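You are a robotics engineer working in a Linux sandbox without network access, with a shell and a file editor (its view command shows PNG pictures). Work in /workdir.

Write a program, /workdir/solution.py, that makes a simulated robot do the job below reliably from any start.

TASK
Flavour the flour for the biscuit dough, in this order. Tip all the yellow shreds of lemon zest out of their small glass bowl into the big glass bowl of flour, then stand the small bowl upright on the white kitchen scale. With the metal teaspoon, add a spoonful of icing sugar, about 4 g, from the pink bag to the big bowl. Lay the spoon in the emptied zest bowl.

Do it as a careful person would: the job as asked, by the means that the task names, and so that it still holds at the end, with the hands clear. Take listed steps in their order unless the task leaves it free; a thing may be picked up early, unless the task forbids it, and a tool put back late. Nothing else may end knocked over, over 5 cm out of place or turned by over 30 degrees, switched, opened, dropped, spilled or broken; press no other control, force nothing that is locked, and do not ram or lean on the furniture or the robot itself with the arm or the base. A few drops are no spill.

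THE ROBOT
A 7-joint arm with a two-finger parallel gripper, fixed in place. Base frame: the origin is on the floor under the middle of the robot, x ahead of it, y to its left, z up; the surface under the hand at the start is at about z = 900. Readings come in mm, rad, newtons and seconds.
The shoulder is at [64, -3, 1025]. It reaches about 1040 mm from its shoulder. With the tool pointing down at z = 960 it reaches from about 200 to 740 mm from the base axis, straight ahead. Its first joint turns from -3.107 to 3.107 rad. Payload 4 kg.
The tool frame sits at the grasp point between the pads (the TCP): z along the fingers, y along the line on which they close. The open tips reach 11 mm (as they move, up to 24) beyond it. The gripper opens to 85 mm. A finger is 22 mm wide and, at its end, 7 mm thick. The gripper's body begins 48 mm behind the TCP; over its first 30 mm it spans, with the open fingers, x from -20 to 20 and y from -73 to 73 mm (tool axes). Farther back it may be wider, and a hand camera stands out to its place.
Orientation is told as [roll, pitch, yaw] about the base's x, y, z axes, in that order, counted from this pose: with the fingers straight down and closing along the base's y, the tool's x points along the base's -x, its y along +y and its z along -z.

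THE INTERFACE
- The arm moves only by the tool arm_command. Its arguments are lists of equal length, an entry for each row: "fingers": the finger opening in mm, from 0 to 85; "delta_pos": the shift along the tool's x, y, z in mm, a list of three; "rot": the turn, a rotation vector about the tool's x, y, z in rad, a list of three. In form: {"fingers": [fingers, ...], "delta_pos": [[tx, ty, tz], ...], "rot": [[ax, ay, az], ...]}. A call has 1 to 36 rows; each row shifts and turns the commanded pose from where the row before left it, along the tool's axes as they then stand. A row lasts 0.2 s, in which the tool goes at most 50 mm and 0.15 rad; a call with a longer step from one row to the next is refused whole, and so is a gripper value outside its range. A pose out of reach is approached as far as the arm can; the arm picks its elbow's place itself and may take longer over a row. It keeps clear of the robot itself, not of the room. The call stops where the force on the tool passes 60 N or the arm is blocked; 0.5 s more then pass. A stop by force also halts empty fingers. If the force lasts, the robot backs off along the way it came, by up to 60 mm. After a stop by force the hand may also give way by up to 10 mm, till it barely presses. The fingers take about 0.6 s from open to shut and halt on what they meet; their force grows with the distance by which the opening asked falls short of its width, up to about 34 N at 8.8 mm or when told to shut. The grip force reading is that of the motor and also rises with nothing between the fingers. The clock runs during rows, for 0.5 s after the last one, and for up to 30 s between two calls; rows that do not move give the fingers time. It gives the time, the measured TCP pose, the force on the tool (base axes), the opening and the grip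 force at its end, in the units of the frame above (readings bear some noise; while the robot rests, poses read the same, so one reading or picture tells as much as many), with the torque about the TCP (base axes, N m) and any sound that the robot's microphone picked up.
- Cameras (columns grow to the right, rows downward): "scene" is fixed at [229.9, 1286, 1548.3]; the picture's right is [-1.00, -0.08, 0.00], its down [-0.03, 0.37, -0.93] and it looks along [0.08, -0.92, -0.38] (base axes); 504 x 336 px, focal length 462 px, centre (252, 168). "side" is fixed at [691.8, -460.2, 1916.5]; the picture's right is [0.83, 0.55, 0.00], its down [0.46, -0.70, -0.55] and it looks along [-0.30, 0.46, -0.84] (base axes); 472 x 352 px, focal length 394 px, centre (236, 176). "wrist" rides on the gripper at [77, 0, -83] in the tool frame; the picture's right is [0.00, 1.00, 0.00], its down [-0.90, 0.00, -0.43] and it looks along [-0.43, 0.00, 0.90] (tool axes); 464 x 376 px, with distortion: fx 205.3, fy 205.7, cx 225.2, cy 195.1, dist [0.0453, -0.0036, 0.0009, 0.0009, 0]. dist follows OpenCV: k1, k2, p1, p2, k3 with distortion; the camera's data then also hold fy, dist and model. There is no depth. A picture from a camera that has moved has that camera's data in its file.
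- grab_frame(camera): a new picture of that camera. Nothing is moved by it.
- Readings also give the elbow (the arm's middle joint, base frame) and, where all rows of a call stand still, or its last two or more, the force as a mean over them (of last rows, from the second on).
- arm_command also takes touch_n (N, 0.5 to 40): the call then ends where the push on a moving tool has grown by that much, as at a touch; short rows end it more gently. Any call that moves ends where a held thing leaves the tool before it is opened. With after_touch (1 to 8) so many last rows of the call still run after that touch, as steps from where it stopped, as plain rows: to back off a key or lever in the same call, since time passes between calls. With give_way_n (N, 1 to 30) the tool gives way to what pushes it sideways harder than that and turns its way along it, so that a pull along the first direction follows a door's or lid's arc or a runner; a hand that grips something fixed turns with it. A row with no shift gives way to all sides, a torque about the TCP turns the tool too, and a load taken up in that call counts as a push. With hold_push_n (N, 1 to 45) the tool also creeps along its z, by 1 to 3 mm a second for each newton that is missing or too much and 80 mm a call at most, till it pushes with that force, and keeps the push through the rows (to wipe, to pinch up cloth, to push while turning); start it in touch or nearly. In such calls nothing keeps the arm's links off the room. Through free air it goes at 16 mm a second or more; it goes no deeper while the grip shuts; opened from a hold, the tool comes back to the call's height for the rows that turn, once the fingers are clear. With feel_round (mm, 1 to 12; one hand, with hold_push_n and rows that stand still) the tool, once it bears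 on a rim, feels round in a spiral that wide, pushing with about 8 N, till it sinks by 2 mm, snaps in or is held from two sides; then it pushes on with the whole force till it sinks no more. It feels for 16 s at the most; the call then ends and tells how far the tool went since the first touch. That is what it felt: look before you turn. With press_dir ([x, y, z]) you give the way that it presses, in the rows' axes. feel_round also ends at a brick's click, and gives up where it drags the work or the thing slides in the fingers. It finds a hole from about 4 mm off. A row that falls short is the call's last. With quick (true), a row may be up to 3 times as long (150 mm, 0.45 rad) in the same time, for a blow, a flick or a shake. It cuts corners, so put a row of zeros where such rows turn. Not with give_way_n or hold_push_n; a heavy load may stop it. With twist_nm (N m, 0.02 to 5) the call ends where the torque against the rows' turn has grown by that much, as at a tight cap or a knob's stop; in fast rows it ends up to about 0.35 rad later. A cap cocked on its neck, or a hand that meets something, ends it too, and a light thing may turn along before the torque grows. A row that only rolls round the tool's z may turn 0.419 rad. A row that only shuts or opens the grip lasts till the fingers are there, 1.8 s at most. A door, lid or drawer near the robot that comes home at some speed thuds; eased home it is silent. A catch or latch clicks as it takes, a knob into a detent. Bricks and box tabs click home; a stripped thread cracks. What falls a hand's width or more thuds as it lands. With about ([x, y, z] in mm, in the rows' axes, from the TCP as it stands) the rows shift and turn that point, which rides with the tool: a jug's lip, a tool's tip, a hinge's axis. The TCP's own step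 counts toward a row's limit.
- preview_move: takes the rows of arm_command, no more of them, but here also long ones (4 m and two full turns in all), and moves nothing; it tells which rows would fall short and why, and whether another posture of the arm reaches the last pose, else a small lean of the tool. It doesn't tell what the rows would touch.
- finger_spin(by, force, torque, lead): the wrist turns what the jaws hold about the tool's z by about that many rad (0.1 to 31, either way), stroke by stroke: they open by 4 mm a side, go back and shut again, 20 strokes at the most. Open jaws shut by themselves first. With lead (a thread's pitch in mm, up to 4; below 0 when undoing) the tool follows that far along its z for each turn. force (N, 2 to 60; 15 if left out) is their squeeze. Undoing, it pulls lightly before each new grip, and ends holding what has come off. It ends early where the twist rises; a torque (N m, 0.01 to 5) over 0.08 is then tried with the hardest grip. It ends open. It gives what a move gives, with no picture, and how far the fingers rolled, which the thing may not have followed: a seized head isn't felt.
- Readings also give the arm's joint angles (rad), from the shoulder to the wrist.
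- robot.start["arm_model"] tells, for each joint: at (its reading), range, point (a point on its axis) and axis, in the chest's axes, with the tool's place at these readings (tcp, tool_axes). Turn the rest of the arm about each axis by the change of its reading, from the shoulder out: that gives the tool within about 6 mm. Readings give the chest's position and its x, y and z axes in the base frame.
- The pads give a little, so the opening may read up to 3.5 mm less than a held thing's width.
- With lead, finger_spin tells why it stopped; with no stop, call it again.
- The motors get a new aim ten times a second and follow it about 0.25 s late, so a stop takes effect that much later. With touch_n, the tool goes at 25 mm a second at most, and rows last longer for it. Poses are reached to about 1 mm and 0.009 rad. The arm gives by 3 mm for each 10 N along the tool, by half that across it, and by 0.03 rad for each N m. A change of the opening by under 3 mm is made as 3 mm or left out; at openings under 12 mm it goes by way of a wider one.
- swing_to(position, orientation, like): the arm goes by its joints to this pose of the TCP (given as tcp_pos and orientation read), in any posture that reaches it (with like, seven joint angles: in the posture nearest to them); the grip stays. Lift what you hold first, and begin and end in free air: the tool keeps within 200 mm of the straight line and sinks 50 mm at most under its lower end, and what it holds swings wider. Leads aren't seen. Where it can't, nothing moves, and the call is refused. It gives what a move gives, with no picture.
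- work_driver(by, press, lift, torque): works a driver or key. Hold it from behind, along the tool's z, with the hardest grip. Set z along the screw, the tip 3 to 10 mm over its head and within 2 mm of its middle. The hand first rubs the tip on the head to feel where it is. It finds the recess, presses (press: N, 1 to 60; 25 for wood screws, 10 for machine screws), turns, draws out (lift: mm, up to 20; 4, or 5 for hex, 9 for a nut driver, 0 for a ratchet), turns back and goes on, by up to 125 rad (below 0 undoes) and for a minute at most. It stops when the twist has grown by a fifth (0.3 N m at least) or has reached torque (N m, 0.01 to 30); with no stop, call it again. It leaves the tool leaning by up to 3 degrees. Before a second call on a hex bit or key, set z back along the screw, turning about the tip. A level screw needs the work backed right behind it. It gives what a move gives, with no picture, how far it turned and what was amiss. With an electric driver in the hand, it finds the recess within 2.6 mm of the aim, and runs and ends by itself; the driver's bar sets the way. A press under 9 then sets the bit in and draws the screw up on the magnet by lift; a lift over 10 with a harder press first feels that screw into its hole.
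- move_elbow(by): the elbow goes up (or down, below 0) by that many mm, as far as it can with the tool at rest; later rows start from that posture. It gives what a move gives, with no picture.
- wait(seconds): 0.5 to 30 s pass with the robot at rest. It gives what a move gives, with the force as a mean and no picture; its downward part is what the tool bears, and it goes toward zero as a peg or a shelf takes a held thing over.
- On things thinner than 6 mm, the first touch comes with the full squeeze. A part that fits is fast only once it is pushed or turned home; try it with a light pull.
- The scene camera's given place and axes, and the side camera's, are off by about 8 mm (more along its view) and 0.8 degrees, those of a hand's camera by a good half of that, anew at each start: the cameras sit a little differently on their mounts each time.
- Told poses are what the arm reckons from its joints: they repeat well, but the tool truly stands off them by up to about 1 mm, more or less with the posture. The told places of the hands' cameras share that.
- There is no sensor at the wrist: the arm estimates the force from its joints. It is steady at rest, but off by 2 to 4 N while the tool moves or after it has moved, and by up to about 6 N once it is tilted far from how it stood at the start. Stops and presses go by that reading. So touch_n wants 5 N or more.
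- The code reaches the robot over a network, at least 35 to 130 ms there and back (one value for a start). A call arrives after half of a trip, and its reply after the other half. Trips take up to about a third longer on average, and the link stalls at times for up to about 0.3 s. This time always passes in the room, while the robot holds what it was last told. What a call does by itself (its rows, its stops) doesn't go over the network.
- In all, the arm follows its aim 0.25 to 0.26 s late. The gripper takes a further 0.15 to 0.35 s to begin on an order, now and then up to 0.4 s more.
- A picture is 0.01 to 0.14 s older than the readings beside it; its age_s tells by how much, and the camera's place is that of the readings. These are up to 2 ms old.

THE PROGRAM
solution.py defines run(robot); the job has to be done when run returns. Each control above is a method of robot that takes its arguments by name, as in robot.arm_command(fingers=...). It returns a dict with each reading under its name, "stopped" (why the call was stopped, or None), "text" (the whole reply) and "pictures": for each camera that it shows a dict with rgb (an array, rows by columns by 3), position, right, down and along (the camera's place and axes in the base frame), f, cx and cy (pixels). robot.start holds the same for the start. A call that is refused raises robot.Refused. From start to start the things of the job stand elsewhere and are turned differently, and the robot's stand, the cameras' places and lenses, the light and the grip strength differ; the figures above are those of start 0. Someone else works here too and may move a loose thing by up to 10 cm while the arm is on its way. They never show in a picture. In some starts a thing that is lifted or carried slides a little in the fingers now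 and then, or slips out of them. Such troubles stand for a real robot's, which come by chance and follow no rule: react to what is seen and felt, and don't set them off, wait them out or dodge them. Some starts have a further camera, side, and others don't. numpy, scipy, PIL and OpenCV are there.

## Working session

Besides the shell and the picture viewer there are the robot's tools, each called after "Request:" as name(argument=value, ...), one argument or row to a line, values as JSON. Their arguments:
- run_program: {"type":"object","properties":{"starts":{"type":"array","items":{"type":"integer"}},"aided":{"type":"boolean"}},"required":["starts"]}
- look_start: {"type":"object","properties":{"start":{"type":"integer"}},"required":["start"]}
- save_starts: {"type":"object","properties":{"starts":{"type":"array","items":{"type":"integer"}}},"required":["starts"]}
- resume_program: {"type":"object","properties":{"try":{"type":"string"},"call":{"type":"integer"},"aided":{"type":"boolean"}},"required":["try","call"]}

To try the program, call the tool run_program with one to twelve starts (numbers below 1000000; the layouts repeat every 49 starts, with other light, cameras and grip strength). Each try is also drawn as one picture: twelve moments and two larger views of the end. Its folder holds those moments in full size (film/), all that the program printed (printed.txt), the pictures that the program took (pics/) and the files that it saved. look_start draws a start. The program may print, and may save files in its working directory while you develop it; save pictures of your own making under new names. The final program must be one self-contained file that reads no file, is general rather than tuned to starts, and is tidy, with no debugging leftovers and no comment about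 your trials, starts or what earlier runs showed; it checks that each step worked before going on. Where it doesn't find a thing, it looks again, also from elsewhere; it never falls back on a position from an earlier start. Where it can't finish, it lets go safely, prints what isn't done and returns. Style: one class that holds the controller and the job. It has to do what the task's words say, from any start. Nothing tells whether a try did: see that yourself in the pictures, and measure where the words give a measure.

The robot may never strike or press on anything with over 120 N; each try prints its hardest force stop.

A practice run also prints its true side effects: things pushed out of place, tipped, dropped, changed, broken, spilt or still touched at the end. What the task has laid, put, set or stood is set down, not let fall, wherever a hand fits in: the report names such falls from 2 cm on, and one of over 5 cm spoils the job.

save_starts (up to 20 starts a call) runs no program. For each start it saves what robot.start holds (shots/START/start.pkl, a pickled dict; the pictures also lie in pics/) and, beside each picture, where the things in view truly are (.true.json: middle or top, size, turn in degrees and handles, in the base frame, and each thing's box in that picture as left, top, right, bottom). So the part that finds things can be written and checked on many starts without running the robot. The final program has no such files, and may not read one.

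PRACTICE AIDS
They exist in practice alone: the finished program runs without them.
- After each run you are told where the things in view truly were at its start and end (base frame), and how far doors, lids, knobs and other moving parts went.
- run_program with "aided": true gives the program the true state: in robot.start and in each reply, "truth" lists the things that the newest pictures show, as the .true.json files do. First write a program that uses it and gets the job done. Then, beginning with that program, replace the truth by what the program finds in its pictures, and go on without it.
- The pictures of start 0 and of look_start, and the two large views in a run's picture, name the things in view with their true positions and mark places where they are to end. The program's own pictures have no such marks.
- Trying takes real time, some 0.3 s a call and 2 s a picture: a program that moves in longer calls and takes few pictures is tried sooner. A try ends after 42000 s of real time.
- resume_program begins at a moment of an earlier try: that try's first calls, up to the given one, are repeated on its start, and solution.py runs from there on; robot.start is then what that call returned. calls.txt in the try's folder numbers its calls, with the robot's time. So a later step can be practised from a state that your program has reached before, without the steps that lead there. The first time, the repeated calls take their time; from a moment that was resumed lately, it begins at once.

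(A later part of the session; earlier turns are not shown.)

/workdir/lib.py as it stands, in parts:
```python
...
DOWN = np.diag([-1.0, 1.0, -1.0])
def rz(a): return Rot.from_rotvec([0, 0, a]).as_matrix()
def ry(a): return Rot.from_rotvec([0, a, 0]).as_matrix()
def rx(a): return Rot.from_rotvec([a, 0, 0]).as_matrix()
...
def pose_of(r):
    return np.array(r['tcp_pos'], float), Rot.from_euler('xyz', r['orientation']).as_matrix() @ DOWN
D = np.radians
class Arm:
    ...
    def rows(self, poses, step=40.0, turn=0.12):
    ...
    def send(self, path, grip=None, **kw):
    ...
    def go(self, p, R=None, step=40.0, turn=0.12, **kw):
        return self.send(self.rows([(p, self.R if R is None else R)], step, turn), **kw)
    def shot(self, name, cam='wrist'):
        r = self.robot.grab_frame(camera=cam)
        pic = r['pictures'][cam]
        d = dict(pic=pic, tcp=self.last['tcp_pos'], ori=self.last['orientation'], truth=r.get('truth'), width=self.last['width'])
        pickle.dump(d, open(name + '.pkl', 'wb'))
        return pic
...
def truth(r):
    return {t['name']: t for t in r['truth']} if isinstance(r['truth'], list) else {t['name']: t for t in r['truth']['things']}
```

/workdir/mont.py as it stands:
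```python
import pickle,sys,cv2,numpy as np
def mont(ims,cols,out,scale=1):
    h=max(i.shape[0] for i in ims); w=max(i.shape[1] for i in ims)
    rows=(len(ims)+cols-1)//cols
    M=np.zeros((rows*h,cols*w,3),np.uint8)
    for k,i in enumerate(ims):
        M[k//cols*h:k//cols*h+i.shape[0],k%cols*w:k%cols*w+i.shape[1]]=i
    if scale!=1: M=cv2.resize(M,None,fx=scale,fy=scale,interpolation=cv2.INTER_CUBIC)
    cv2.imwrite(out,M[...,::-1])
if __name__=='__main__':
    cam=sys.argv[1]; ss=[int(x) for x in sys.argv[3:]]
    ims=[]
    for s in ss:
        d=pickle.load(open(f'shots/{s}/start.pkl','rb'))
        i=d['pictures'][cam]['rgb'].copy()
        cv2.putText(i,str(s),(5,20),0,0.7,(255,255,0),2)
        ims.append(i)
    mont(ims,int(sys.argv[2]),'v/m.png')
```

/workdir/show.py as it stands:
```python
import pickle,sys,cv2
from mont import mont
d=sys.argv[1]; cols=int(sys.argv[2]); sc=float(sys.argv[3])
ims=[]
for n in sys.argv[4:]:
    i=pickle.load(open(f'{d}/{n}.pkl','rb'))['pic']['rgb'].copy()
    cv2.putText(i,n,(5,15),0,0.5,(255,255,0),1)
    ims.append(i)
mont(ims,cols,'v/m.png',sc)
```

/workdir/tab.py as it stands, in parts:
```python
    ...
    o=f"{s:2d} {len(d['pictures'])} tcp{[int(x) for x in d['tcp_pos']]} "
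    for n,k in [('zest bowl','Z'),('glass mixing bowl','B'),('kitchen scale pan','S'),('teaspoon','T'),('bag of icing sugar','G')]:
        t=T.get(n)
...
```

View /workdir/v/m.png

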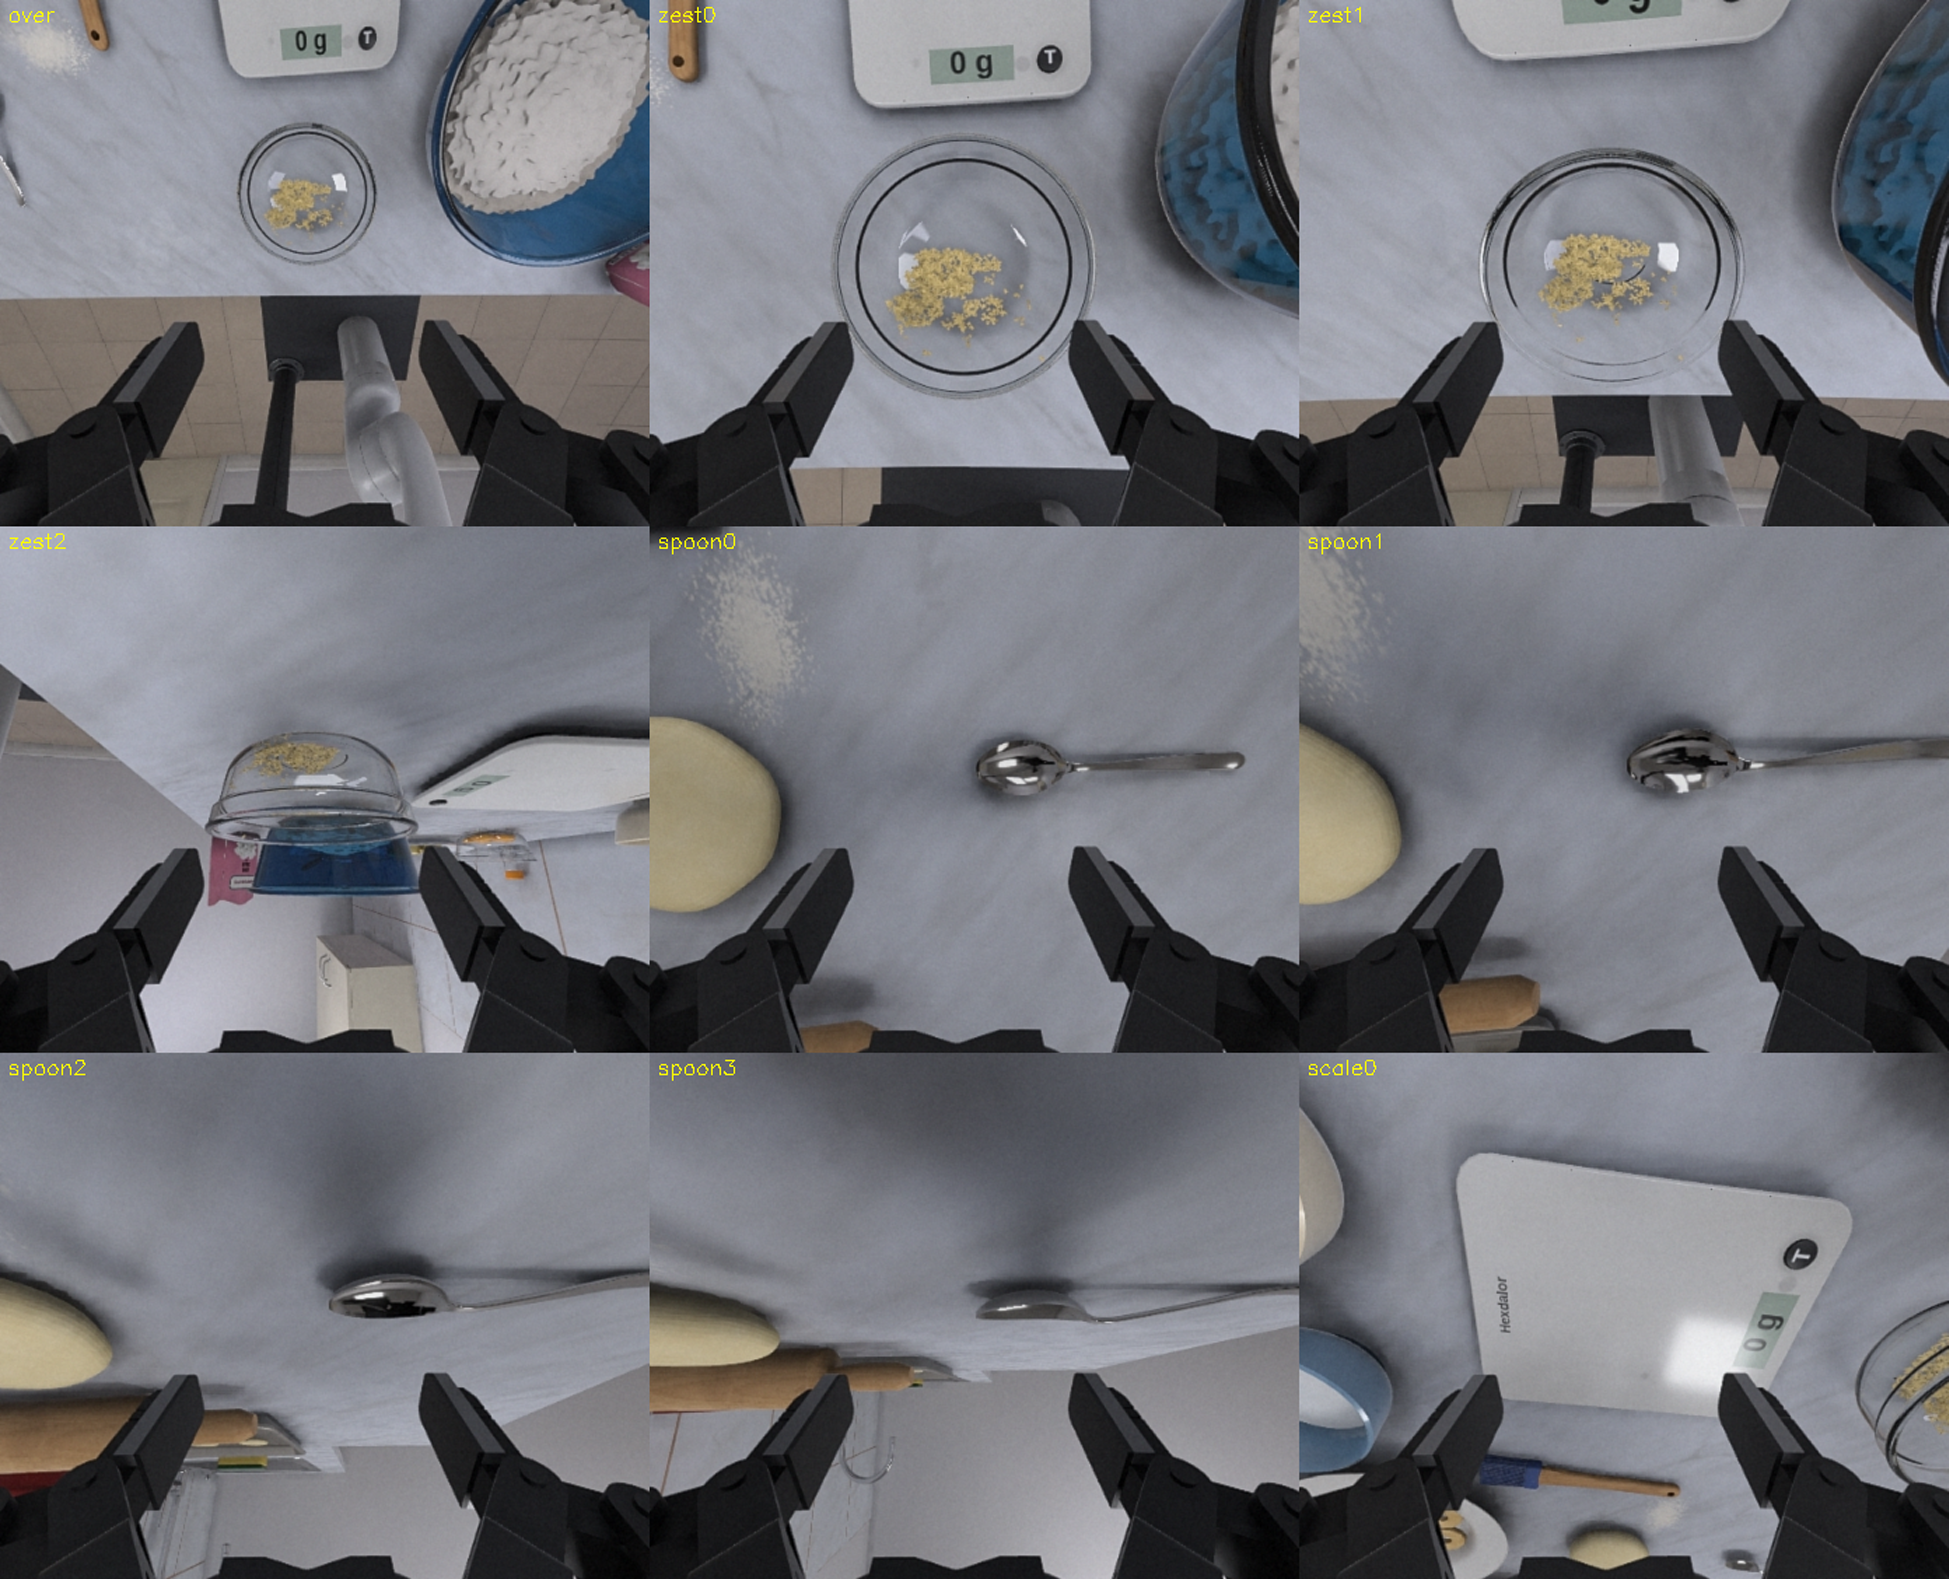

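```bash
cd /workdir; cat > geo.py <<'E'
import numpy as np, cv2, pickle
def project(pic, P):
    P=np.asarray(P,float); d=P-pic['position']
    z=d@pic['along']; x=(d@pic['right'])/z; y=(d@pic['down'])/z
    if 'dist' in pic:
        k1,k2,p1,p2,k3=pic['dist']; r2=x*x+y*y; s=1+k1*r2+k2*r2*r2+k3*r2**3
        x,y=x*s+2*p1*x*y+p2*(r2+2*x*x), y*s+p1*(r2+2*y*y)+2*p2*x*y
    return np.stack([pic['cx']+pic['f']*x, pic['cy']+pic.get('fy',pic['f'])*y],-1)
def plane(pic,o,u,v,ur,vr,res):
    U,V=np.meshgrid(np.arange(ur[0],ur[1],res),np.arange(vr[1],vr[0],-res))
    P=np.array(o,float)+U[...,None]*np.array(u)+V[...,None]*np.array(v)
    m=project(pic,P).astype(np.float32)
    return cv2.remap(pic['rgb'],m[...,0],m[...,1],cv2.INTER_CUBIC)
def grid(im,ur,vr,res,step=10,col=(255,255,0)):
    im=im.copy()
    for u in range(int(np.ceil(ur[0]/step)*step),int(ur[1]),step):
        x=int((u-ur[0])/res)
        for v in range(int(np.ceil(vr[0]/step)*step),int(vr[1]),step):
            y=int((vr[1]-v)/res); cv2.drawMarker(im,(x,y),col,cv2.MARKER_CROSS,5,1)
        cv2.putText(im,str(u),(x-10,12),0,0.35,(255,0,0),1)
    for v in range(int(np.ceil(vr[0]/step)*step),int(vr[1]),step):
        cv2.putText(im,str(v),(0,int((vr[1]-v)/res)+4),0,0.35,(255,0,0),1)
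    return im
def load(f): return pickle.load(open(f,'rb'))
E
cat > z.py <<'E'
from geo import *
from mont import mont
d='runs/005_start10/'
p=load(d+'zest2.pkl')['pic']; print(p['position'])
u=p['right'].copy(); u[2]=0; u/=np.linalg.norm(u)
a=grid(plane(p,[405,106,900],u,[0,0,1],(-90,90),(-15,85),0.15),(-90,90),(-15,85),0.15)
print([t for t in load(d+'spoon3.pkl')['truth'] if t['name']=='teaspoon'])
y=np.radians(-6); u=[np.cos(y),np.sin(y),0]; n=[-np.sin(y),np.cos(y),0]
p=load(d+'spoon3.pkl')['pic']; print(p['position'])
b=grid(plane(p,[375,453,900],u,[0,0,1],(-90,90),(-15,35),0.15),(-90,90),(-15,35),0.15)
p=load(d+'spoon0.pkl')['pic']; print(p['position'])
c=grid(plane(p,[375,453,907],u,n,(-90,90),(-25,25),0.15),(-90,90),(-25,25),0.15)
cv2.imwrite('v/m.png',np.vstack([a,b,c])[...,::-1])
E
python3 z.py
```

```text
[365.7 324.3 993.8]
[{'name': 'teaspoon', 'centre': [375.0, 453.0, 907.0], 'size': [140.0, 29.0, 14.0], 'yaw': -6.0, 'tilt': 0, 'foot_top_z': [900.0, 914.0], 'handles': [[356.0, 455.0, 907.0]]}]
[435.9 322.2 939.4]
[ 449.2  429.5 1064.9]
```

View /workdir/v/m.png

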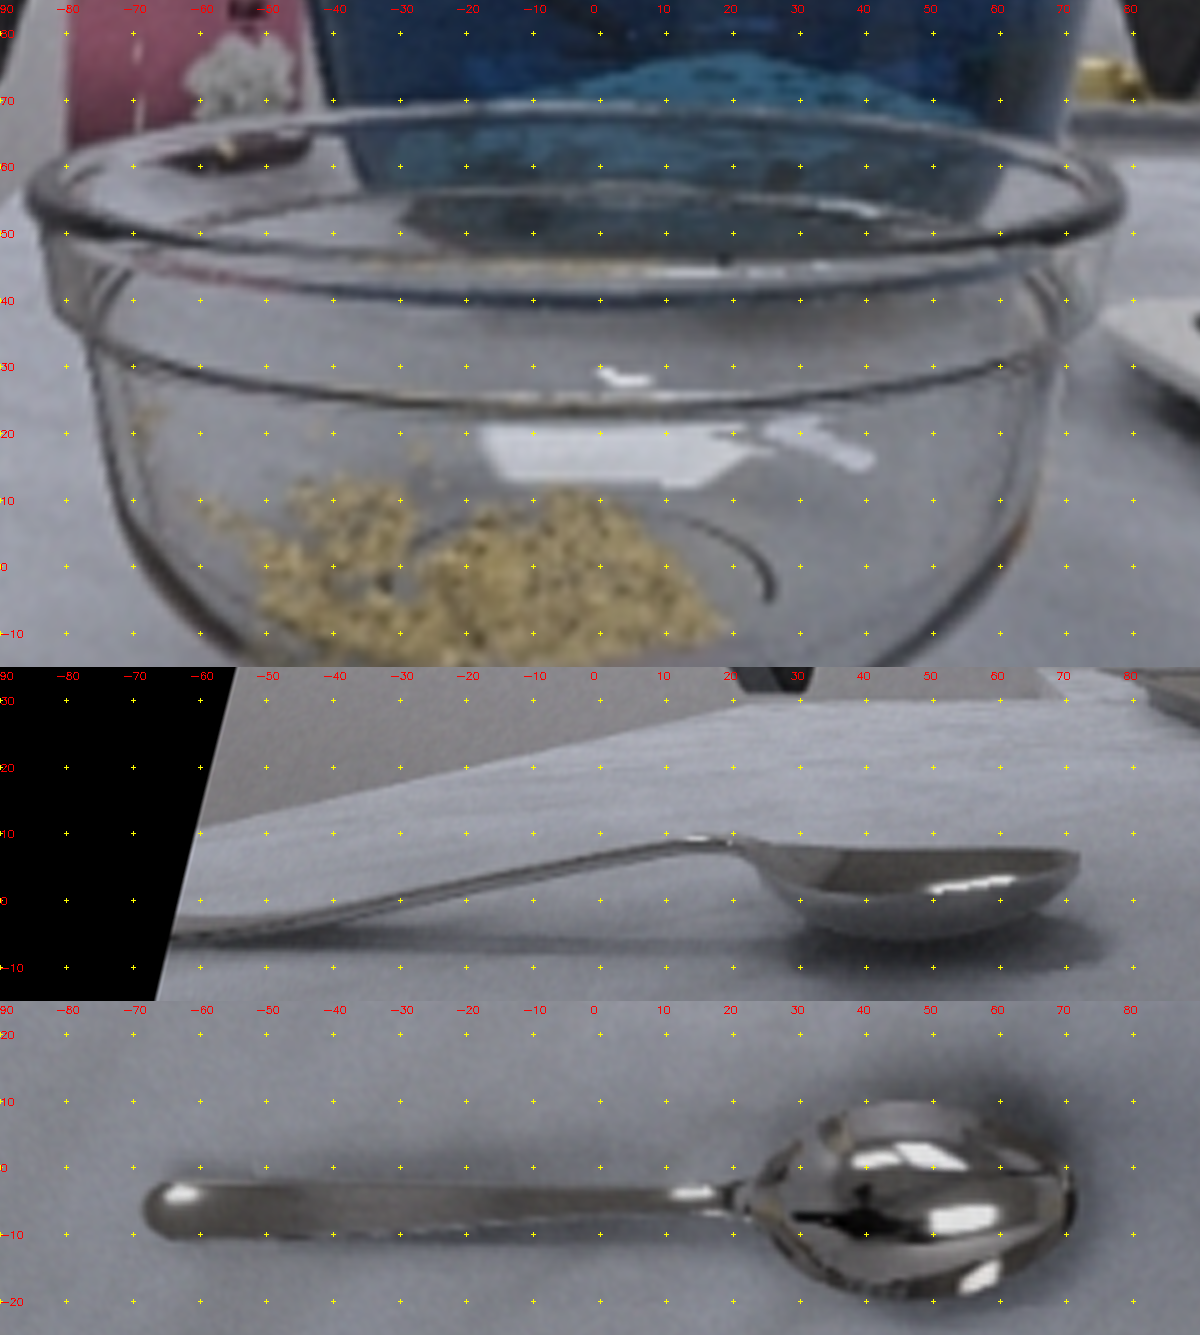

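```bash
cd /workdir; cat > kin.py <<'E'
class Kin:
    def __init__(self, model, chest):
        self.at = np.array(model['at']); self.lim = np.array(model['range'])
        self.pt = np.array(model['point']) + chest; self.ax = np.array(model['axis'])
        self.ax /= np.linalg.norm(self.ax, axis=1)[:, None]
        self.tcp = np.array(model['tcp']) + chest
        self.R0 = Rot.from_matrix(np.array(model['tool_axes']).T).as_matrix()
        self.K = np.array([np.cross(np.eye(3), a) for a in self.ax])
    def fk(self, q):
        R, t = np.eye(3), np.zeros(3)
        pts, axes = [], []
        for k in range(7):
            pts.append(R @ self.pt[k] + t); axes.append(R @ self.ax[k])
            d = q[k] - self.at[k]
            S = np.eye(3) + np.sin(d) * self.K[k] + (1 - np.cos(d)) * self.K[k] @ self.K[k]
            t = t + R @ (self.pt[k] - S @ self.pt[k]); R = R @ S
        return R @ self.tcp + t, R @ self.R0, np.array(pts), np.array(axes)
    def ik(self, q, p, R, n=30, pull=0.0):
        q = np.array(q, float)
        for i in range(n):
            tp, tR, pts, axes = self.fk(q)
            e = np.r_[(p - tp) / 400, Rot.from_matrix(R @ tR.T).as_rotvec()]
            if np.abs(e).max() < 1e-3 and (i > 3 or not pull): break
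            J = np.r_[np.cross(axes, tp - pts).T / 400, axes.T]
            Ji = J.T @ np.linalg.inv(J @ J.T + 1e-3 * np.eye(6))
            g = np.clip(self.lim[:, 0] + 0.3 - q, 0, None) - np.clip(q - self.lim[:, 1] + 0.3, 0, None)
            g[2] -= pull * q[2]
            dq = Ji @ e + (np.eye(7) - Ji @ J) @ g * 0.5
            q = np.clip(q + dq * min(1, 0.3 / np.abs(dq).max()), self.lim[:, 0], self.lim[:, 1])
        return q, np.abs(e).max()
E
cat > z.py <<'E'
exec(open('lib.py').read()); exec(open('kin.py').read())
d=pickle.load(open('shots/10/start.pkl','rb'))
K=Kin(d['arm_model'],np.array(d['chest position']))
np.set_printoptions(precision=2,suppress=True,linewidth=200)
for q in ([0.58,0.53,-0.1,1.67,-0.68,0.61,-1.84],[1.15,0.66,0.26,1.45,0.46,1.66,0.74]): print(K.fk(q)[0])
# pour study
def grasp(beta,side):
    # bowl frame: origin rim centre; lip at +x ; grasp at y=side*71 ; camera on the lip side
    R=ry(-beta)@rz(np.pi)@DOWN
    return np.array([0,side*71.,-14]),R
for B in ([480,-130],[580,-180],[363,-105]):
  for head in (60,90,120):
    for side in (1,-1):
        gp,gR=grasp(D(30),side)
        q=np.array([0,0.3,0,1.5,0,1.3,-1.5]); out=[]
        for al in range(0,141,10):
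            Rb=rz(D(head))@ry(D(al))
            lip=np.array([*B,1050+max(0,60-al)*1.0])
            c=lip-Rb@np.array([75,0,0])
            q,e=K.ik(q,c+Rb@gp,Rb@gR,pull=0.1)
            if al in(0,70,140): out.append(f'{q} {e:.3f} w{K.fk(q)[2][5].round()}')
        print(B,head,side,*out,sep=' | ')
E
python3 z.py
```

```text
[451.76 456.46 949.94]
[388.98 212.88 998.9 ]
[480, -130] | 60 | 1 | [-0.66  0.18  0.27  1.64 -0.53  1.56  2.04] 0.000 w[ 303. -294. 1364.] | [ 0.06  0.33 -0.06  1.47  0.57  1.77  0.93] 0.000 w[ 499.   44. 1353.] | [0.72 1.12 0.69 1.42 0.84 2.02 0.97] 0.000 w[ 588.  199. 1003.]
[480, -130] | 60 | -1 | [-0.88  0.51 -0.17  1.15 -0.43  1.59  1.79] 0.000 w[ 426. -364. 1364.] | [-0.01  0.63  0.09  0.98  0.59  1.82  1.2 ] 0.000 w[ 621.  -27. 1353.] | [0.45 1.3  0.72 0.92 1.   2.03 1.26] 0.000 w[ 711.  128. 1003.]
[480, -130] | 90 | 1 | [-0.85  0.47 -0.09  1.22 -0.34  1.82  2.32] 0.000 w[ 409. -360. 1364.] | [-0.07  0.12 -0.17  1.74  0.72  1.42  1.3 ] 0.000 w[ 409.   30. 1353.] | [0.71 0.85 0.25 2.01 1.12 1.9  0.37] 0.000 w[ 409.  209. 1003.]
[480, -130] | 90 | -1 | [-0.75  0.81 -0.37  0.65 -0.22  1.95  1.96] 0.000 w[ 551. -360. 1364.] | [0.07 0.45 0.01 1.29 0.69 1.48 1.42] 0.000 w[ 551.   30. 1353.] | [0.6  1.   0.34 1.54 1.3  1.87 0.71] 0.000 w[ 551.  209. 1003.]
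[480, -130] | 120 | 1 | [-0.4   0.82  0.81  0.67 -0.64  2.04 -3.05] 0.253 w[ 544. -361. 1375.] | [ 1.02  0.86  2.23  1.94 -0.82  1.09 -2.9 ] 0.000 w[ 338.  -27. 1353.] | [ 0.97  0.9   0.52  2.53 -1.65 -1.5  -3.05] 0.217 w[ 264.  138. 1000.]
[480, -130] | 120 | -1 | [-0.38  1.03  0.43  0.05 -0.63  2.04 -3.05] 0.762 w[ 654. -241. 1385.] | [ 0.83  1.17  2.24  1.62 -1.08  1.46 -3.05] 0.041 w[ 461.   44. 1353.] | [ 1.1   2.2   2.47  2.16 -1.21  0.81 -3.05] 0.370 w[ 366.  196. 1039.]
[580, -180] | 60 | 1 | [-0.85  0.43 -0.1   1.28 -0.47  1.56  1.84] 0.001 w[ 403. -344. 1364.] | [0.02 0.56 0.06 1.09 0.59 1.81 1.13] 0.000 w[ 598.   -6. 1353.] | [0.52 1.26 0.73 1.03 0.96 2.03 1.21] 0.000 w[ 688.  149. 1003.]
[580, -180] | 60 | -1 | [-0.81  0.87 -0.35  0.52 -0.27  1.8   1.57] 0.001 w[ 526. -414. 1364.] | [-0.1   1.07  0.26  0.09  0.54  2.04  1.56] 0.085 w[ 714.  -74. 1351.] | [0.09 1.62 0.64 0.03 1.37 2.04 1.85] 0.157 w[791.  57. 970.]
[580, -180] | 90 | 1 | [-0.84  0.8  -0.31  0.66 -0.23  2.    2.09] 0.000 w[ 509. -410. 1364.] | [-0.05  0.35 -0.    1.44  0.71  1.38  1.46] 0.000 w[ 509.  -20. 1353.] | [0.51 0.92 0.27 1.76 1.34 1.85 0.54] 0.000 w[ 509.  159. 1003.]
[580, -180] | 90 | -1 | [-0.53  1.35 -0.33  0.03 -0.23  2.04  1.78] 0.424 w[ 683. -357. 1182.] | [0.08 0.72 0.3  0.82 0.49 1.52 1.71] 0.000 w[ 651.  -20. 1353.] | [0.47 1.14 0.43 1.2  1.38 1.74 0.93] 0.000 w[ 651.  159. 1003.]
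[580, -180] | 120 | 1 | [-0.62  1.15  0.46  0.03 -0.69  2.04 -3.05] 0.520 w[ 606. -399. 1314.] | [ 0.71  0.9   1.97  1.67 -0.94  1.12 -2.98] 0.000 w[ 438.  -77. 1353.] | [ 1.11  1.95  1.87  2.38 -2.5   0.19 -2.33] 0.000 w[ 349.   78. 1003.]
[580, -180] | 120 | -1 | [-0.51  1.34  0.24  0.03 -0.72  2.04 -3.05] 0.630 w[ 686. -351. 1182.] | [ 0.58  1.18  2.1   1.28 -1.19  1.47 -3.05] 0.160 w[ 561.   -6. 1353.] | [ 0.83  2.2   2.49  1.92 -1.3   0.76 -3.05] 0.486 w[ 469.  148. 1025.]
[363, -105] | 60 | 1 | [-0.24 -0.06  0.86  1.87 -0.39  1.6   2.19] 0.000 w[ 186. -268. 1364.] | [ 0.03  0.07 -0.19  1.79  0.51  1.77  0.8 ] 0.000 w[ 382.   69. 1353.] | [0.86 0.97 0.56 1.8  0.7  2.03 0.68] 0.000 w[ 471.  224. 1003.]
[363, -105] | 60 | -1 | [-0.78  0.27  0.21  1.51 -0.52  1.61  2.09] 0.000 w[ 309. -340. 1364.] | [-0.02  0.33 -0.02  1.46  0.6   1.72  1.02] 0.000 w[ 505.   -2. 1353.] | [0.61 1.09 0.61 1.46 0.92 1.99 0.9 ] 0.000 w[ 594.  153. 1003.]
[363, -105] | 90 | 1 | [-0.75  0.24  0.28  1.56 -0.33  1.8   2.61] 0.000 w[ 292. -335. 1364.] | [-0.29 -0.16 -0.43  1.99  0.63  1.43  1.3 ] 0.000 w[ 292.   55. 1353.] | [0.83 0.8  0.06 2.25 0.81 1.95 0.1 ] 0.000 w[ 292.  234. 1003.]
[363, -105] | 90 | -1 | [-0.81  0.47 -0.14  1.22 -0.34  1.79  2.23] 0.000 w[ 434. -335. 1364.] | [ 0.02  0.19 -0.15  1.66  0.72  1.47  1.26] 0.000 w[ 434.   55. 1353.] | [0.76 0.89 0.3  1.89 1.12 1.91 0.48] 0.000 w[ 434.  234. 1003.]
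[363, -105] | 120 | 1 | [-0.23  0.55  0.94  1.28 -0.39  2.04 -3.05] 0.002 w[ 416. -340. 1364.] | [ 1.3   0.85  2.61  2.16 -0.65  1.1  -2.75] 0.000 w[ 221.   -2. 1353.] | [ 1.73  2.2   2.45  2.53 -0.94  0.62 -3.05] 0.270 w[ 163.  228. 1034.]
[363, -105] | 120 | -1 | [-0.05  0.74  1.09  1.   -0.71  2.04 -3.05] 0.225 w[ 546. -266. 1369.] | [ 1.09  1.12  2.4   1.91 -0.89  1.39 -2.97] 0.000 w[ 344.   69. 1353.] | [ 1.39  2.2   2.52  2.4  -1.05  0.88 -3.05] 0.278 w[ 248.  220. 1047.]
```

```bash
cd /workdir; cat > z.py <<'E'
from geo import *
from mont import mont
exec(open('lib.py').read())
L=[]
for s in range(60):
    d=load(f'shots/{s}/start.pkl'); p,R=pose_of(d)
    for c in ('scene','side'):
        pic=d['pictures'][c]; v=p+[0,0,100]-pic['position']; n=np.linalg.norm(v); v=R.T@v/n
        uv=project(pic,[p,p+[0,0,200]])
        if uv[:,1].min()>0 and uv[:,0].min()>30 and uv[:,0].max()<450: L.append((abs(v[1]),abs(v[0]),n/pic['f'],s,c))
ims=[]
for k,ax in ((0,0),(1,1)):
    for l in sorted(L,key=lambda l:-l[k]+0.02*l[2])[:3]:
        print(l); d=load(f'shots/{l[3]}/start.pkl'); p,R=pose_of(d)
        ims.append(grid(plane(d['pictures'][l[4]],p,R[:,ax],-R[:,2],(-120,120),(-30,230),0.5),(-120,120),(-30,230),0.5,20))
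mont(ims,3,'v/m.png')
E
python3 z.py
```

```text
(np.float64(0.9960605425083547), np.float64(0.017983467758255794), np.float64(2.7205461114357568), 19, 'scene')
(np.float64(0.9931905408646345), np.float64(0.08404883948866798), np.float64(2.6868098416416903), 27, 'scene')
(np.float64(0.9964533643549401), np.float64(0.0364503912702461), np.float64(2.8842677456857775), 39, 'scene')
(np.float64(0.47374457756734206), np.float64(0.8078467385051082), np.float64(2.1230190192296967), 48, 'side')
(np.float64(0.045152411825811915), np.float64(0.7619247583294545), np.float64(2.187843563049871), 36, 'side')
(np.float64(0.4090300117390762), np.float64(0.7138775361755297), np.float64(2.047169375948968), 58, 'side')
```

View /workdir/v/m.png

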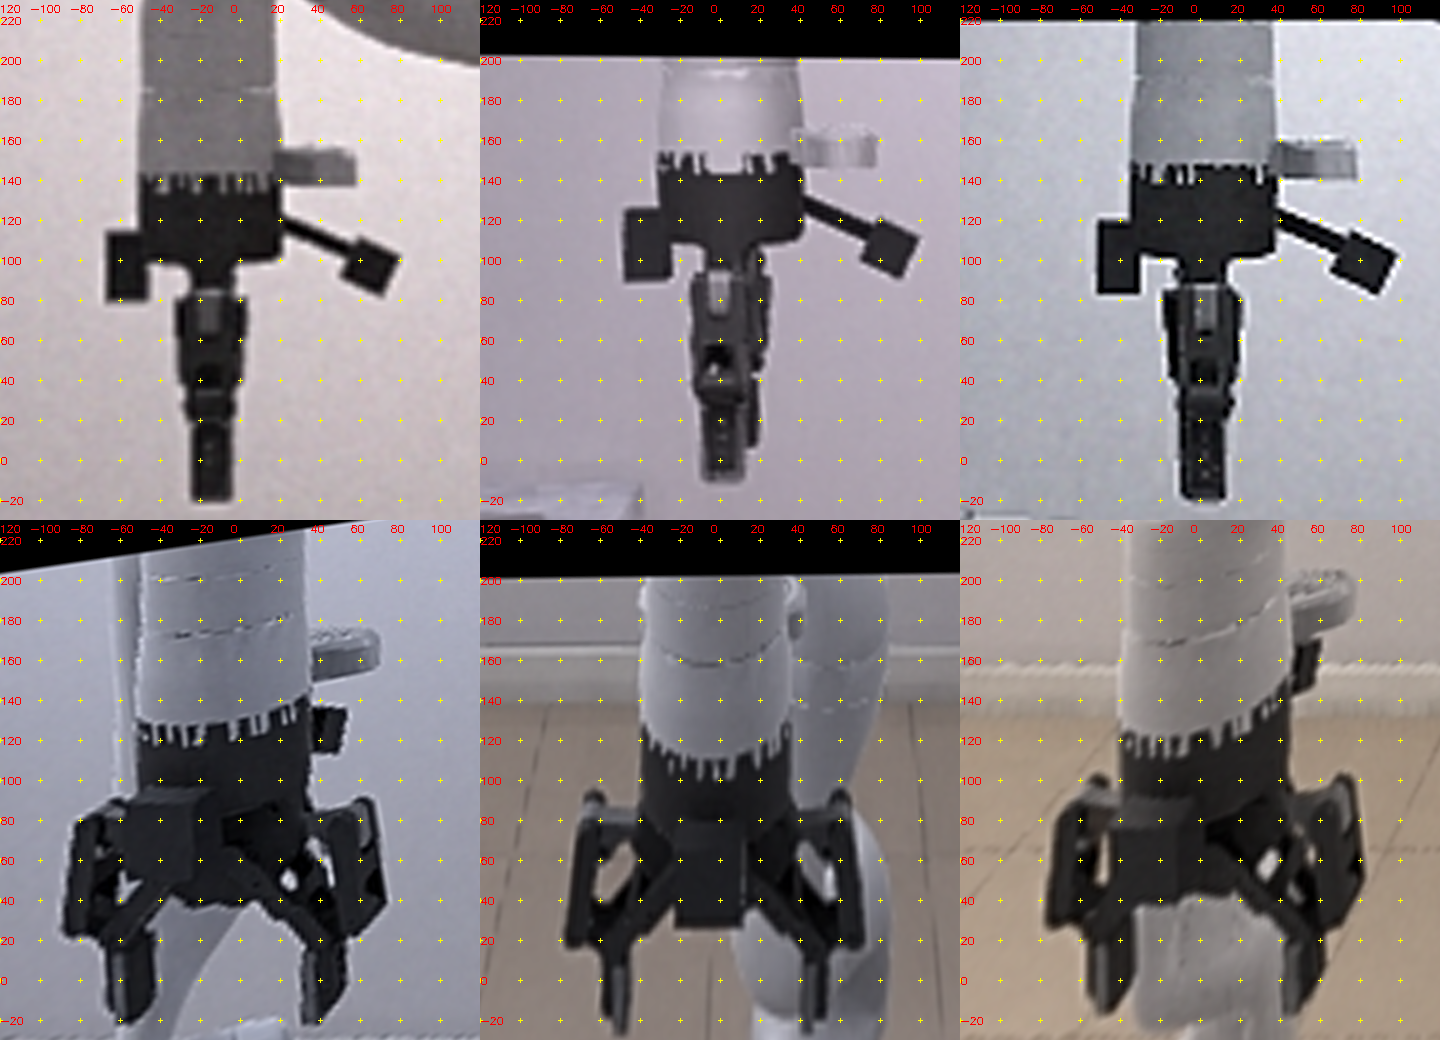

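```bash
cd /workdir; cat > p2.py <<'E'
def rep(a, name, what, cam='wrist'):
    a.shot(name, cam)
    t = pickle.load(open(name + '.pkl', 'rb'))['truth']
    for x in t:
        if x['name'] in what: print('  ', name, {k: v for k, v in x.items() if k != 'box'})
def run(robot):
    T = truth(robot.start)
    a = Arm(robot)
    Z = np.array(T['zest bowl']['centre']); Z[2] = 965
    B = np.array(T['glass mixing bowl']['centre'])
    gR = ry(-D(30)) @ DOWN
    gR = rx(D(-8)) @ gR
    gp = np.array([0, 70.0, -8])
    Rb = rz(D(90))
    a.go(Z + Rb @ gp + [0, 0, 150], rz(D(90)) @ DOWN, grip=40)
    a.go(Z + Rb @ gp + [0, 0, 60], Rb @ gR)
    rep(a, 'pre', ['zest bowl'])
    a.go(Z + Rb @ gp, step=10, touch_n=10)
    rep(a, 'at', ['zest bowl'])
    a.go(a.p, grip=0); a.go(a.p, grip=0)
    rep(a, 'closed', ['zest bowl'])
    a.go(a.p + [0, 0, 30], step=10)
    print(robot.wait(seconds=1)['text'])
    rep(a, 'lift', ['zest bowl'])
    rep(a, 'lifts', ['zest bowl'], 'scene')
    a.go(a.p + [0, 0, 130], step=25)
    def pose(al):
        R = Rb @ ry(D(al))
        lip = np.array([B[0], B[1], 1075 + max(0, 60 - al) * 0.8])
        c = lip - R @ np.array([75, 0, 0])
        return c + R @ gp, R @ gR
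    a.go(*pose(0), step=25)
    prev = 0
    for al in (40, 70, 90, 105, 120, 135):
        a.send(a.rows([pose(x) for x in np.arange(prev + 5, al + 1, 5)]))
        prev = al
        robot.wait(seconds=1)
        rep(a, 'w%d' % al, ['zest bowl'])
        rep(a, 's%d' % al, [], 'side')
    a.send(a.rows([pose(x) for x in np.arange(130, -1, -5)]))
    rep(a, 'back', ['zest bowl'])
E
cat lib.py p2.py > solution.py
```

```text
(no output)
```

Request:
run_program(
  starts=[0],
  aided=true,
)

```text
start 0: the program ran to its end; ended at 43 s after 40 calls; force stops 0; side effects: zest bowl is still touched; picture: runs/006_start0/film.png
truly, at the start (base frame, mm): zest bowl middle [390.0, 130.0, 933.0], turned -90.0 degrees; glass mixing bowl middle [480.0, -130.0, 959.0], turned -90.0 degrees; kitchen scale pan top [653.0, 106.0, 918.0], turned -87.0 degrees; teaspoon middle [278.0, 414.0, 907.0], turned -70.0 degrees; bag of icing sugar middle [327.0, -351.0, 969.0], turned -96.0 degrees; kitchen scale tare button middle [552.0, 45.0, 919.0], slid to -0.0 (shut 0.0, open 2.0)
truly, at the end (base frame, mm): zest bowl middle [477.0, -203.0, 1085.0], turned -87.0 degrees; glass mixing bowl middle [480.0, -130.0, 959.0], turned -90.0 degrees; kitchen scale pan top [653.0, 106.0, 918.0], turned -87.0 degrees; teaspoon middle [278.0, 414.0, 907.0], turned -70.0 degrees; bag of icing sugar middle [327.0, -351.0, 969.0], turned -96.0 degrees; kitchen scale tare button middle [552.0, 45.0, 919.0], slid to -0.0 (shut 0.0, open 2.0); top baking unit drawer middle [484.0, -238.0, 771.0], slid to 0.0 (shut 0.0, open 475.0); whisk middle [589.0, -403.0, 922.0], turned 62.0 degrees; kitchen scale middle [635.0, 105.0, 909.0], turned -87.0 degrees; butter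 chunk middle [762.0, -406.0, 921.0]
truly, parts that move: kitchen scale tare button slides from 0 (shut) to 2 (open) mm: -0 at the start, -0 to -0 on the way, -0 at the end; top baking unit drawer slides from 0 (shut) to 475 (open) mm: 0 at the start, 0 to 0 on the way, 0 at the end
2.0, 0.0, -4.7] T [0.31, 0.19, 0.28] w 6.0 g 33.6 None q [ 1.3  -0.49  0.85  1.97 -0.05  1.16 -1.96]
move t=17.8 [ 409.3 -204.4 1115.6] err [-0.7  0.6  0.6] 0.004 F [1.3, 0.8, -3.1] T [0.01, 0.25, 0.29] w 6.0 g 32.7 None q [ 1.57 -0.86  1.49  1.3   0.35  1.74 -1.48]
move t=19.9 [ 409.5 -192.9 1133.2] err [-0.5 -0.3  0.1] 0.004 F [-1.0, 0.7, -4.6] T [-0.01, 0.0, 0.22] w 6.0 g 32.9 None q [ 1.52 -0.44  1.41  1.56  0.62  1.55 -1.57]
   w40 {'name': 'zest bowl', 'centre': [476.0, -210.0, 1108.0], 'size': [150.0, 150.0, 65.0], 'yaw': -86.0, 'tilt': 40, 'foot_top_z': [1027.0, 1188.0]}
move t=23.3 [ 409.  -163.9 1143.7] err [-1.  -0.7  1. ] 0.004 F [-1.0, 0.8, -3.2] T [0.03, 0.0, 0.21] w 6.0 g 32.5 None q [ 1.54 -0.09  1.37  1.79  0.8   1.41 -1.78]
   w70 {'name': 'zest bowl', 'centre': [476.0, -191.0, 1130.0], 'size': [150.0, 150.0, 65.0], 'yaw': -82.0, 'tilt': 70, 'foot_top_z': [1043.0, 1217.0]}
move t=26.3 [ 409.2 -138.2 1150.3] err [-0.8 -0.2  0.3] 0.003 F [-1.1, 0.5, -2.8] T [0.09, 0.06, 0.43] w 6.0 g 33.0 None q [ 1.48  0.29  1.38  1.92  0.81  1.26 -1.84]
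   w90 {'name': 'zest bowl', 'centre': [477.0, -169.0, 1147.0], 'size': [150.0, 150.0, 65.0], 'yaw': -11.0, 'tilt': 90, 'foot_top_z': [1068.0, 1226.0]}
move t=29.2 [ 409.1 -118.2 1149.3] err [-0.9  0.1 -0.2] 0.003 F [-2.1, 0.5, -0.2] T [0.54, 0.28, 0.65] w 6.0 g 33.1 None q [ 1.43  0.54  1.32  2.    0.86  1.2  -1.97]
   w105 {'name': 'zest bowl', 'centre': [476.0, -149.0, 1154.0], 'size': [150.0, 150.0, 65.0], 'yaw': 78.0, 'tilt': 105, 'foot_top_z': [1071.0, 1237.0]}
move t=32.2 [ 409.3  -99.5 1143.8] err [-0.7 -0.1 -0.2] 0.004 F [-1.7, 0.6, -2.1] T [0.3, 0.14, 0.57] w 6.0 g 32.7 None q [ 1.39  0.79  1.26  2.07  0.91  1.17 -2.11]
   w120 {'name': 'zest bowl', 'centre': [477.0, -128.0, 1156.0], 'size': [150.0, 150.0, 65.0], 'yaw': 83.0, 'tilt': 120, 'foot_top_z': [1074.0, 1238.0]}
move t=35.0 [ 409.3  -83.5 1134.3] err [-0.7 -0.9  0.6] 0.006 F [-1.9, 1.3, -0.7] T [0.52, 0.18, 0.59] w 6.0 g 32.8 None q [ 1.35  1.05  1.2   2.12  0.95  1.16 -2.26]
   w135 {'name': 'zest bowl', 'centre': [477.0, -107.0, 1153.0], 'size': [150.0, 150.0, 65.0], 'yaw': 86.0, 'tilt': 134, 'foot_top_z': [1075.0, 1231.0]}
move t=42.6 [ 410.  -205.8 1116.1] err [ 0.  -0.8  1.1] 0.004 F [2.0, -0.1, -3.8] T [0.2, 0.37, 0.43] w 6.0 g 33.3 None q [ 1.57 -0.84  1.53  1.3   0.31  1.72 -1.44]
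   back {'name': 'zest bowl', 'centre': [477.0, -203.0, 1085.0], 'size': [150.0, 150.0, 65.0], 'yaw': -87.0, 'tilt': 5, 'foot_top_z': [1045.0, 1125.0]}
```

```bash
cd /workdir; head -32 runs/006_start0/printed.txt | cut -c1-250;  python3 show.py runs/006_start0 4 1 pre at closed lift w40 w70 w90 w105 w120 w135 back lifts s70 s90 s120 s135
```

```text
move t=3.4 [ 320.2  130.2 1107.6] err [0.2 0.2 0.6] 0.003 F [-0.1, -0.2, -0.1] T [0.02, -0.02, 0.14] w 40.4 g 0.0 None q [ 1.34 -0.1   0.79  1.73  0.08  1.49 -2.13]
move t=4.9 [ 320.1  130.6 1017.7] err [0.1 0.6 0.7] 0.003 F [2.2, 0.8, -0.6] T [0.04, 0.22, 0.32] w 40.4 g 0.1 None q [ 1.44 -0.48  1.09  2.24 -0.04  0.83 -1.84]
   pre {'name': 'zest bowl', 'centre': [390.0, 130.0, 933.0], 'size': [150.0, 150.0, 65.0], 'yaw': -90.0, 'tilt': 0, 'foot_top_z': [900.0, 965.0]}
move t=7.9 [319.2 130.1 957.3] err [-0.8  0.1  0.3] 0.000 F [1.4, 0.1, 1.3] T [0.0, 0.07, 0.27] w 40.4 g 0.0 None q [ 1.62 -0.47  1.36  2.38 -0.04  0.61 -1.73]
   at {'name': 'zest bowl', 'centre': [390.0, 130.0, 933.0], 'size': [150.0, 150.0, 65.0], 'yaw': -90.0, 'tilt': 0, 'foot_top_z': [900.0, 965.0]}
move t=9.1 [320.5 129.8 958.2] err [ 0.5 -0.2  1.2] 0.011 F [3.0, 0.3, 3.2] T [0.16, -0.23, 0.34] w 6.8 g 33.7 None q [ 1.61 -0.48  1.35  2.39 -0.04  0.6  -1.73]
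move t=9.8 [320.3 129.9 958.1] err [ 0.3 -0.1  1.1] 0.013 F [3.4, 0.6, 3.4] T [0.15, -0.3, 0.32] w 6.8 g 33.5 None q [ 1.61 -0.48  1.35  2.39 -0.04  0.59 -1.73]
   closed {'name': 'zest bowl', 'centre': [390.0, 135.0, 933.0], 'size': [150.0, 150.0, 65.0], 'yaw': -85.0, 'tilt': 1, 'foot_top_z': [899.0, 967.0]}
move t=11.0 [319.3 129.6 987.4] err [-0.7 -0.4  0.4] 0.006 F [2.0, 0.4, -3.2] T [0.11, 0.49, 0.38] w 6.0 g 32.8 None q [ 1.51 -0.47  1.22  2.31 -0.04  0.73 -1.78]
t: 12.6
tcp_pos: [319.2, 129.8, 987.7]
orientation: [-0.157, -0.517, 1.649]
contact_force: [2.1, 0.6, -3.1]
mean force: [2.0, 0.48, -3.04]
ft_torque: [0.07, 0.44, 0.39]
width: 6.0
gripper_force: 33.0
joint angles: [1.506, -0.471, 1.208, 2.313, -0.042, 0.728, -1.782]
elbow: [58.0, -186.0, 1403.1]
chest position: [0.1, 0.1, 1024.8]
chest axes: [[1.0, 0.0, 0.0], [0.0, 1.0, 0.0], [0.0, 0.0, 1.0]]
   lift {'name': 'zest bowl', 'centre': [386.0, 133.0, 957.0], 'size': [150.0, 150.0, 65.0], 'yaw': -87.0, 'tilt': 6, 'foot_top_z': [917.0, 997.0]}
   lifts {'name': 'zest bowl', 'centre': [386.0, 133.0, 957.0], 'size': [150.0, 150.0, 65.0], 'yaw': -87.0, 'tilt': 6, 'foot_top_z': [917.0, 997.0]}
move t=14.4 [ 319.2  129.8 1117.1] err [-0.8 -0.2  0.1] 0.004 F [2.0, 0.0, -4.7] T [0.31, 0.19, 0.28] w 6.0 g 33.6 None q [ 1.3  -0.49  0.85  1.97 -0.05  1.16 -1.96]
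move t=17.8 [ 409.3 -204.4 1115.6] err [-0.7  0.6  0.6] 0.004 F [1.3, 0.8, -3.1] T [0.01, 0.25, 0.29] w 6.0 g 32.7 None q [ 1.57 -0.86  1.49  1.3   0.35  1.74 -1.48]
move t=19.9 [ 409.5 -192.9 1133.2] err [-0.5 -0.3  0.1] 0.004 F [-1.0, 0.7, -4.6] T [-0.01, 0.0, 0.22] w 6.0 g 32.9 None q [ 1.52 -0.44  1.41  1.56  0.62  1.55 -1.57]
   w40 {'name': 'zest bowl', 'centre': [476.0, -210.0, 1108.0], 'size': [150.0, 150.0, 65.0], 'yaw': -86.0, 'tilt': 40, 'foot_top_z': [1027.0, 1188.0]}
move t=23.3 [ 409.  -163.9 1143.7] err [-1.  -0.7  1. ] 0.004 F [-1.0, 0.8, -3.2] T [0.03, 0.0, 0.21] w 6.0 g 32.5 None q [ 1.54 -0.09  1.37  1.79  0.8   1.41 -1.78]
   w70 {'name': 'zest bowl', 'centre': [476.0, -191.0, 1130.0], 'size': [150.0, 150.0, 65.0], 'yaw': -82.0, 'tilt': 70, 'foot_top_z': [1043.0, 1217.0]}
move t=26.3 [ 409.2 -138.2 1150.3] err [-0.8 -0.2  0.3] 0.003 F [-1.1, 0.5, -2.8] T [0.09, 0.06, 0.43] w 6.0 g 33.0 None q [ 1.48  0.29  1.38  1.92  0.81  1.26 -1.84]
   w90 {'name': 'zest bowl', 'centre': [477.0, -169.0, 1147.0], 'size': [150.0, 150.0, 65.0], 'yaw': -11.0, 'tilt': 90, 'foot_top_z': [1068.0, 1226.0]}
move t=29.2 [ 409.1 -118.2 1149.3] err [-0.9  0.1 -0.2] 0.003 F [-2.1, 0.5, -0.2] T [0.54, 0.28, 0.65] w 6.0 g 33.1 None q [ 1.43  0.54  1.32  2.    0.86  1.2  -1.97]
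```

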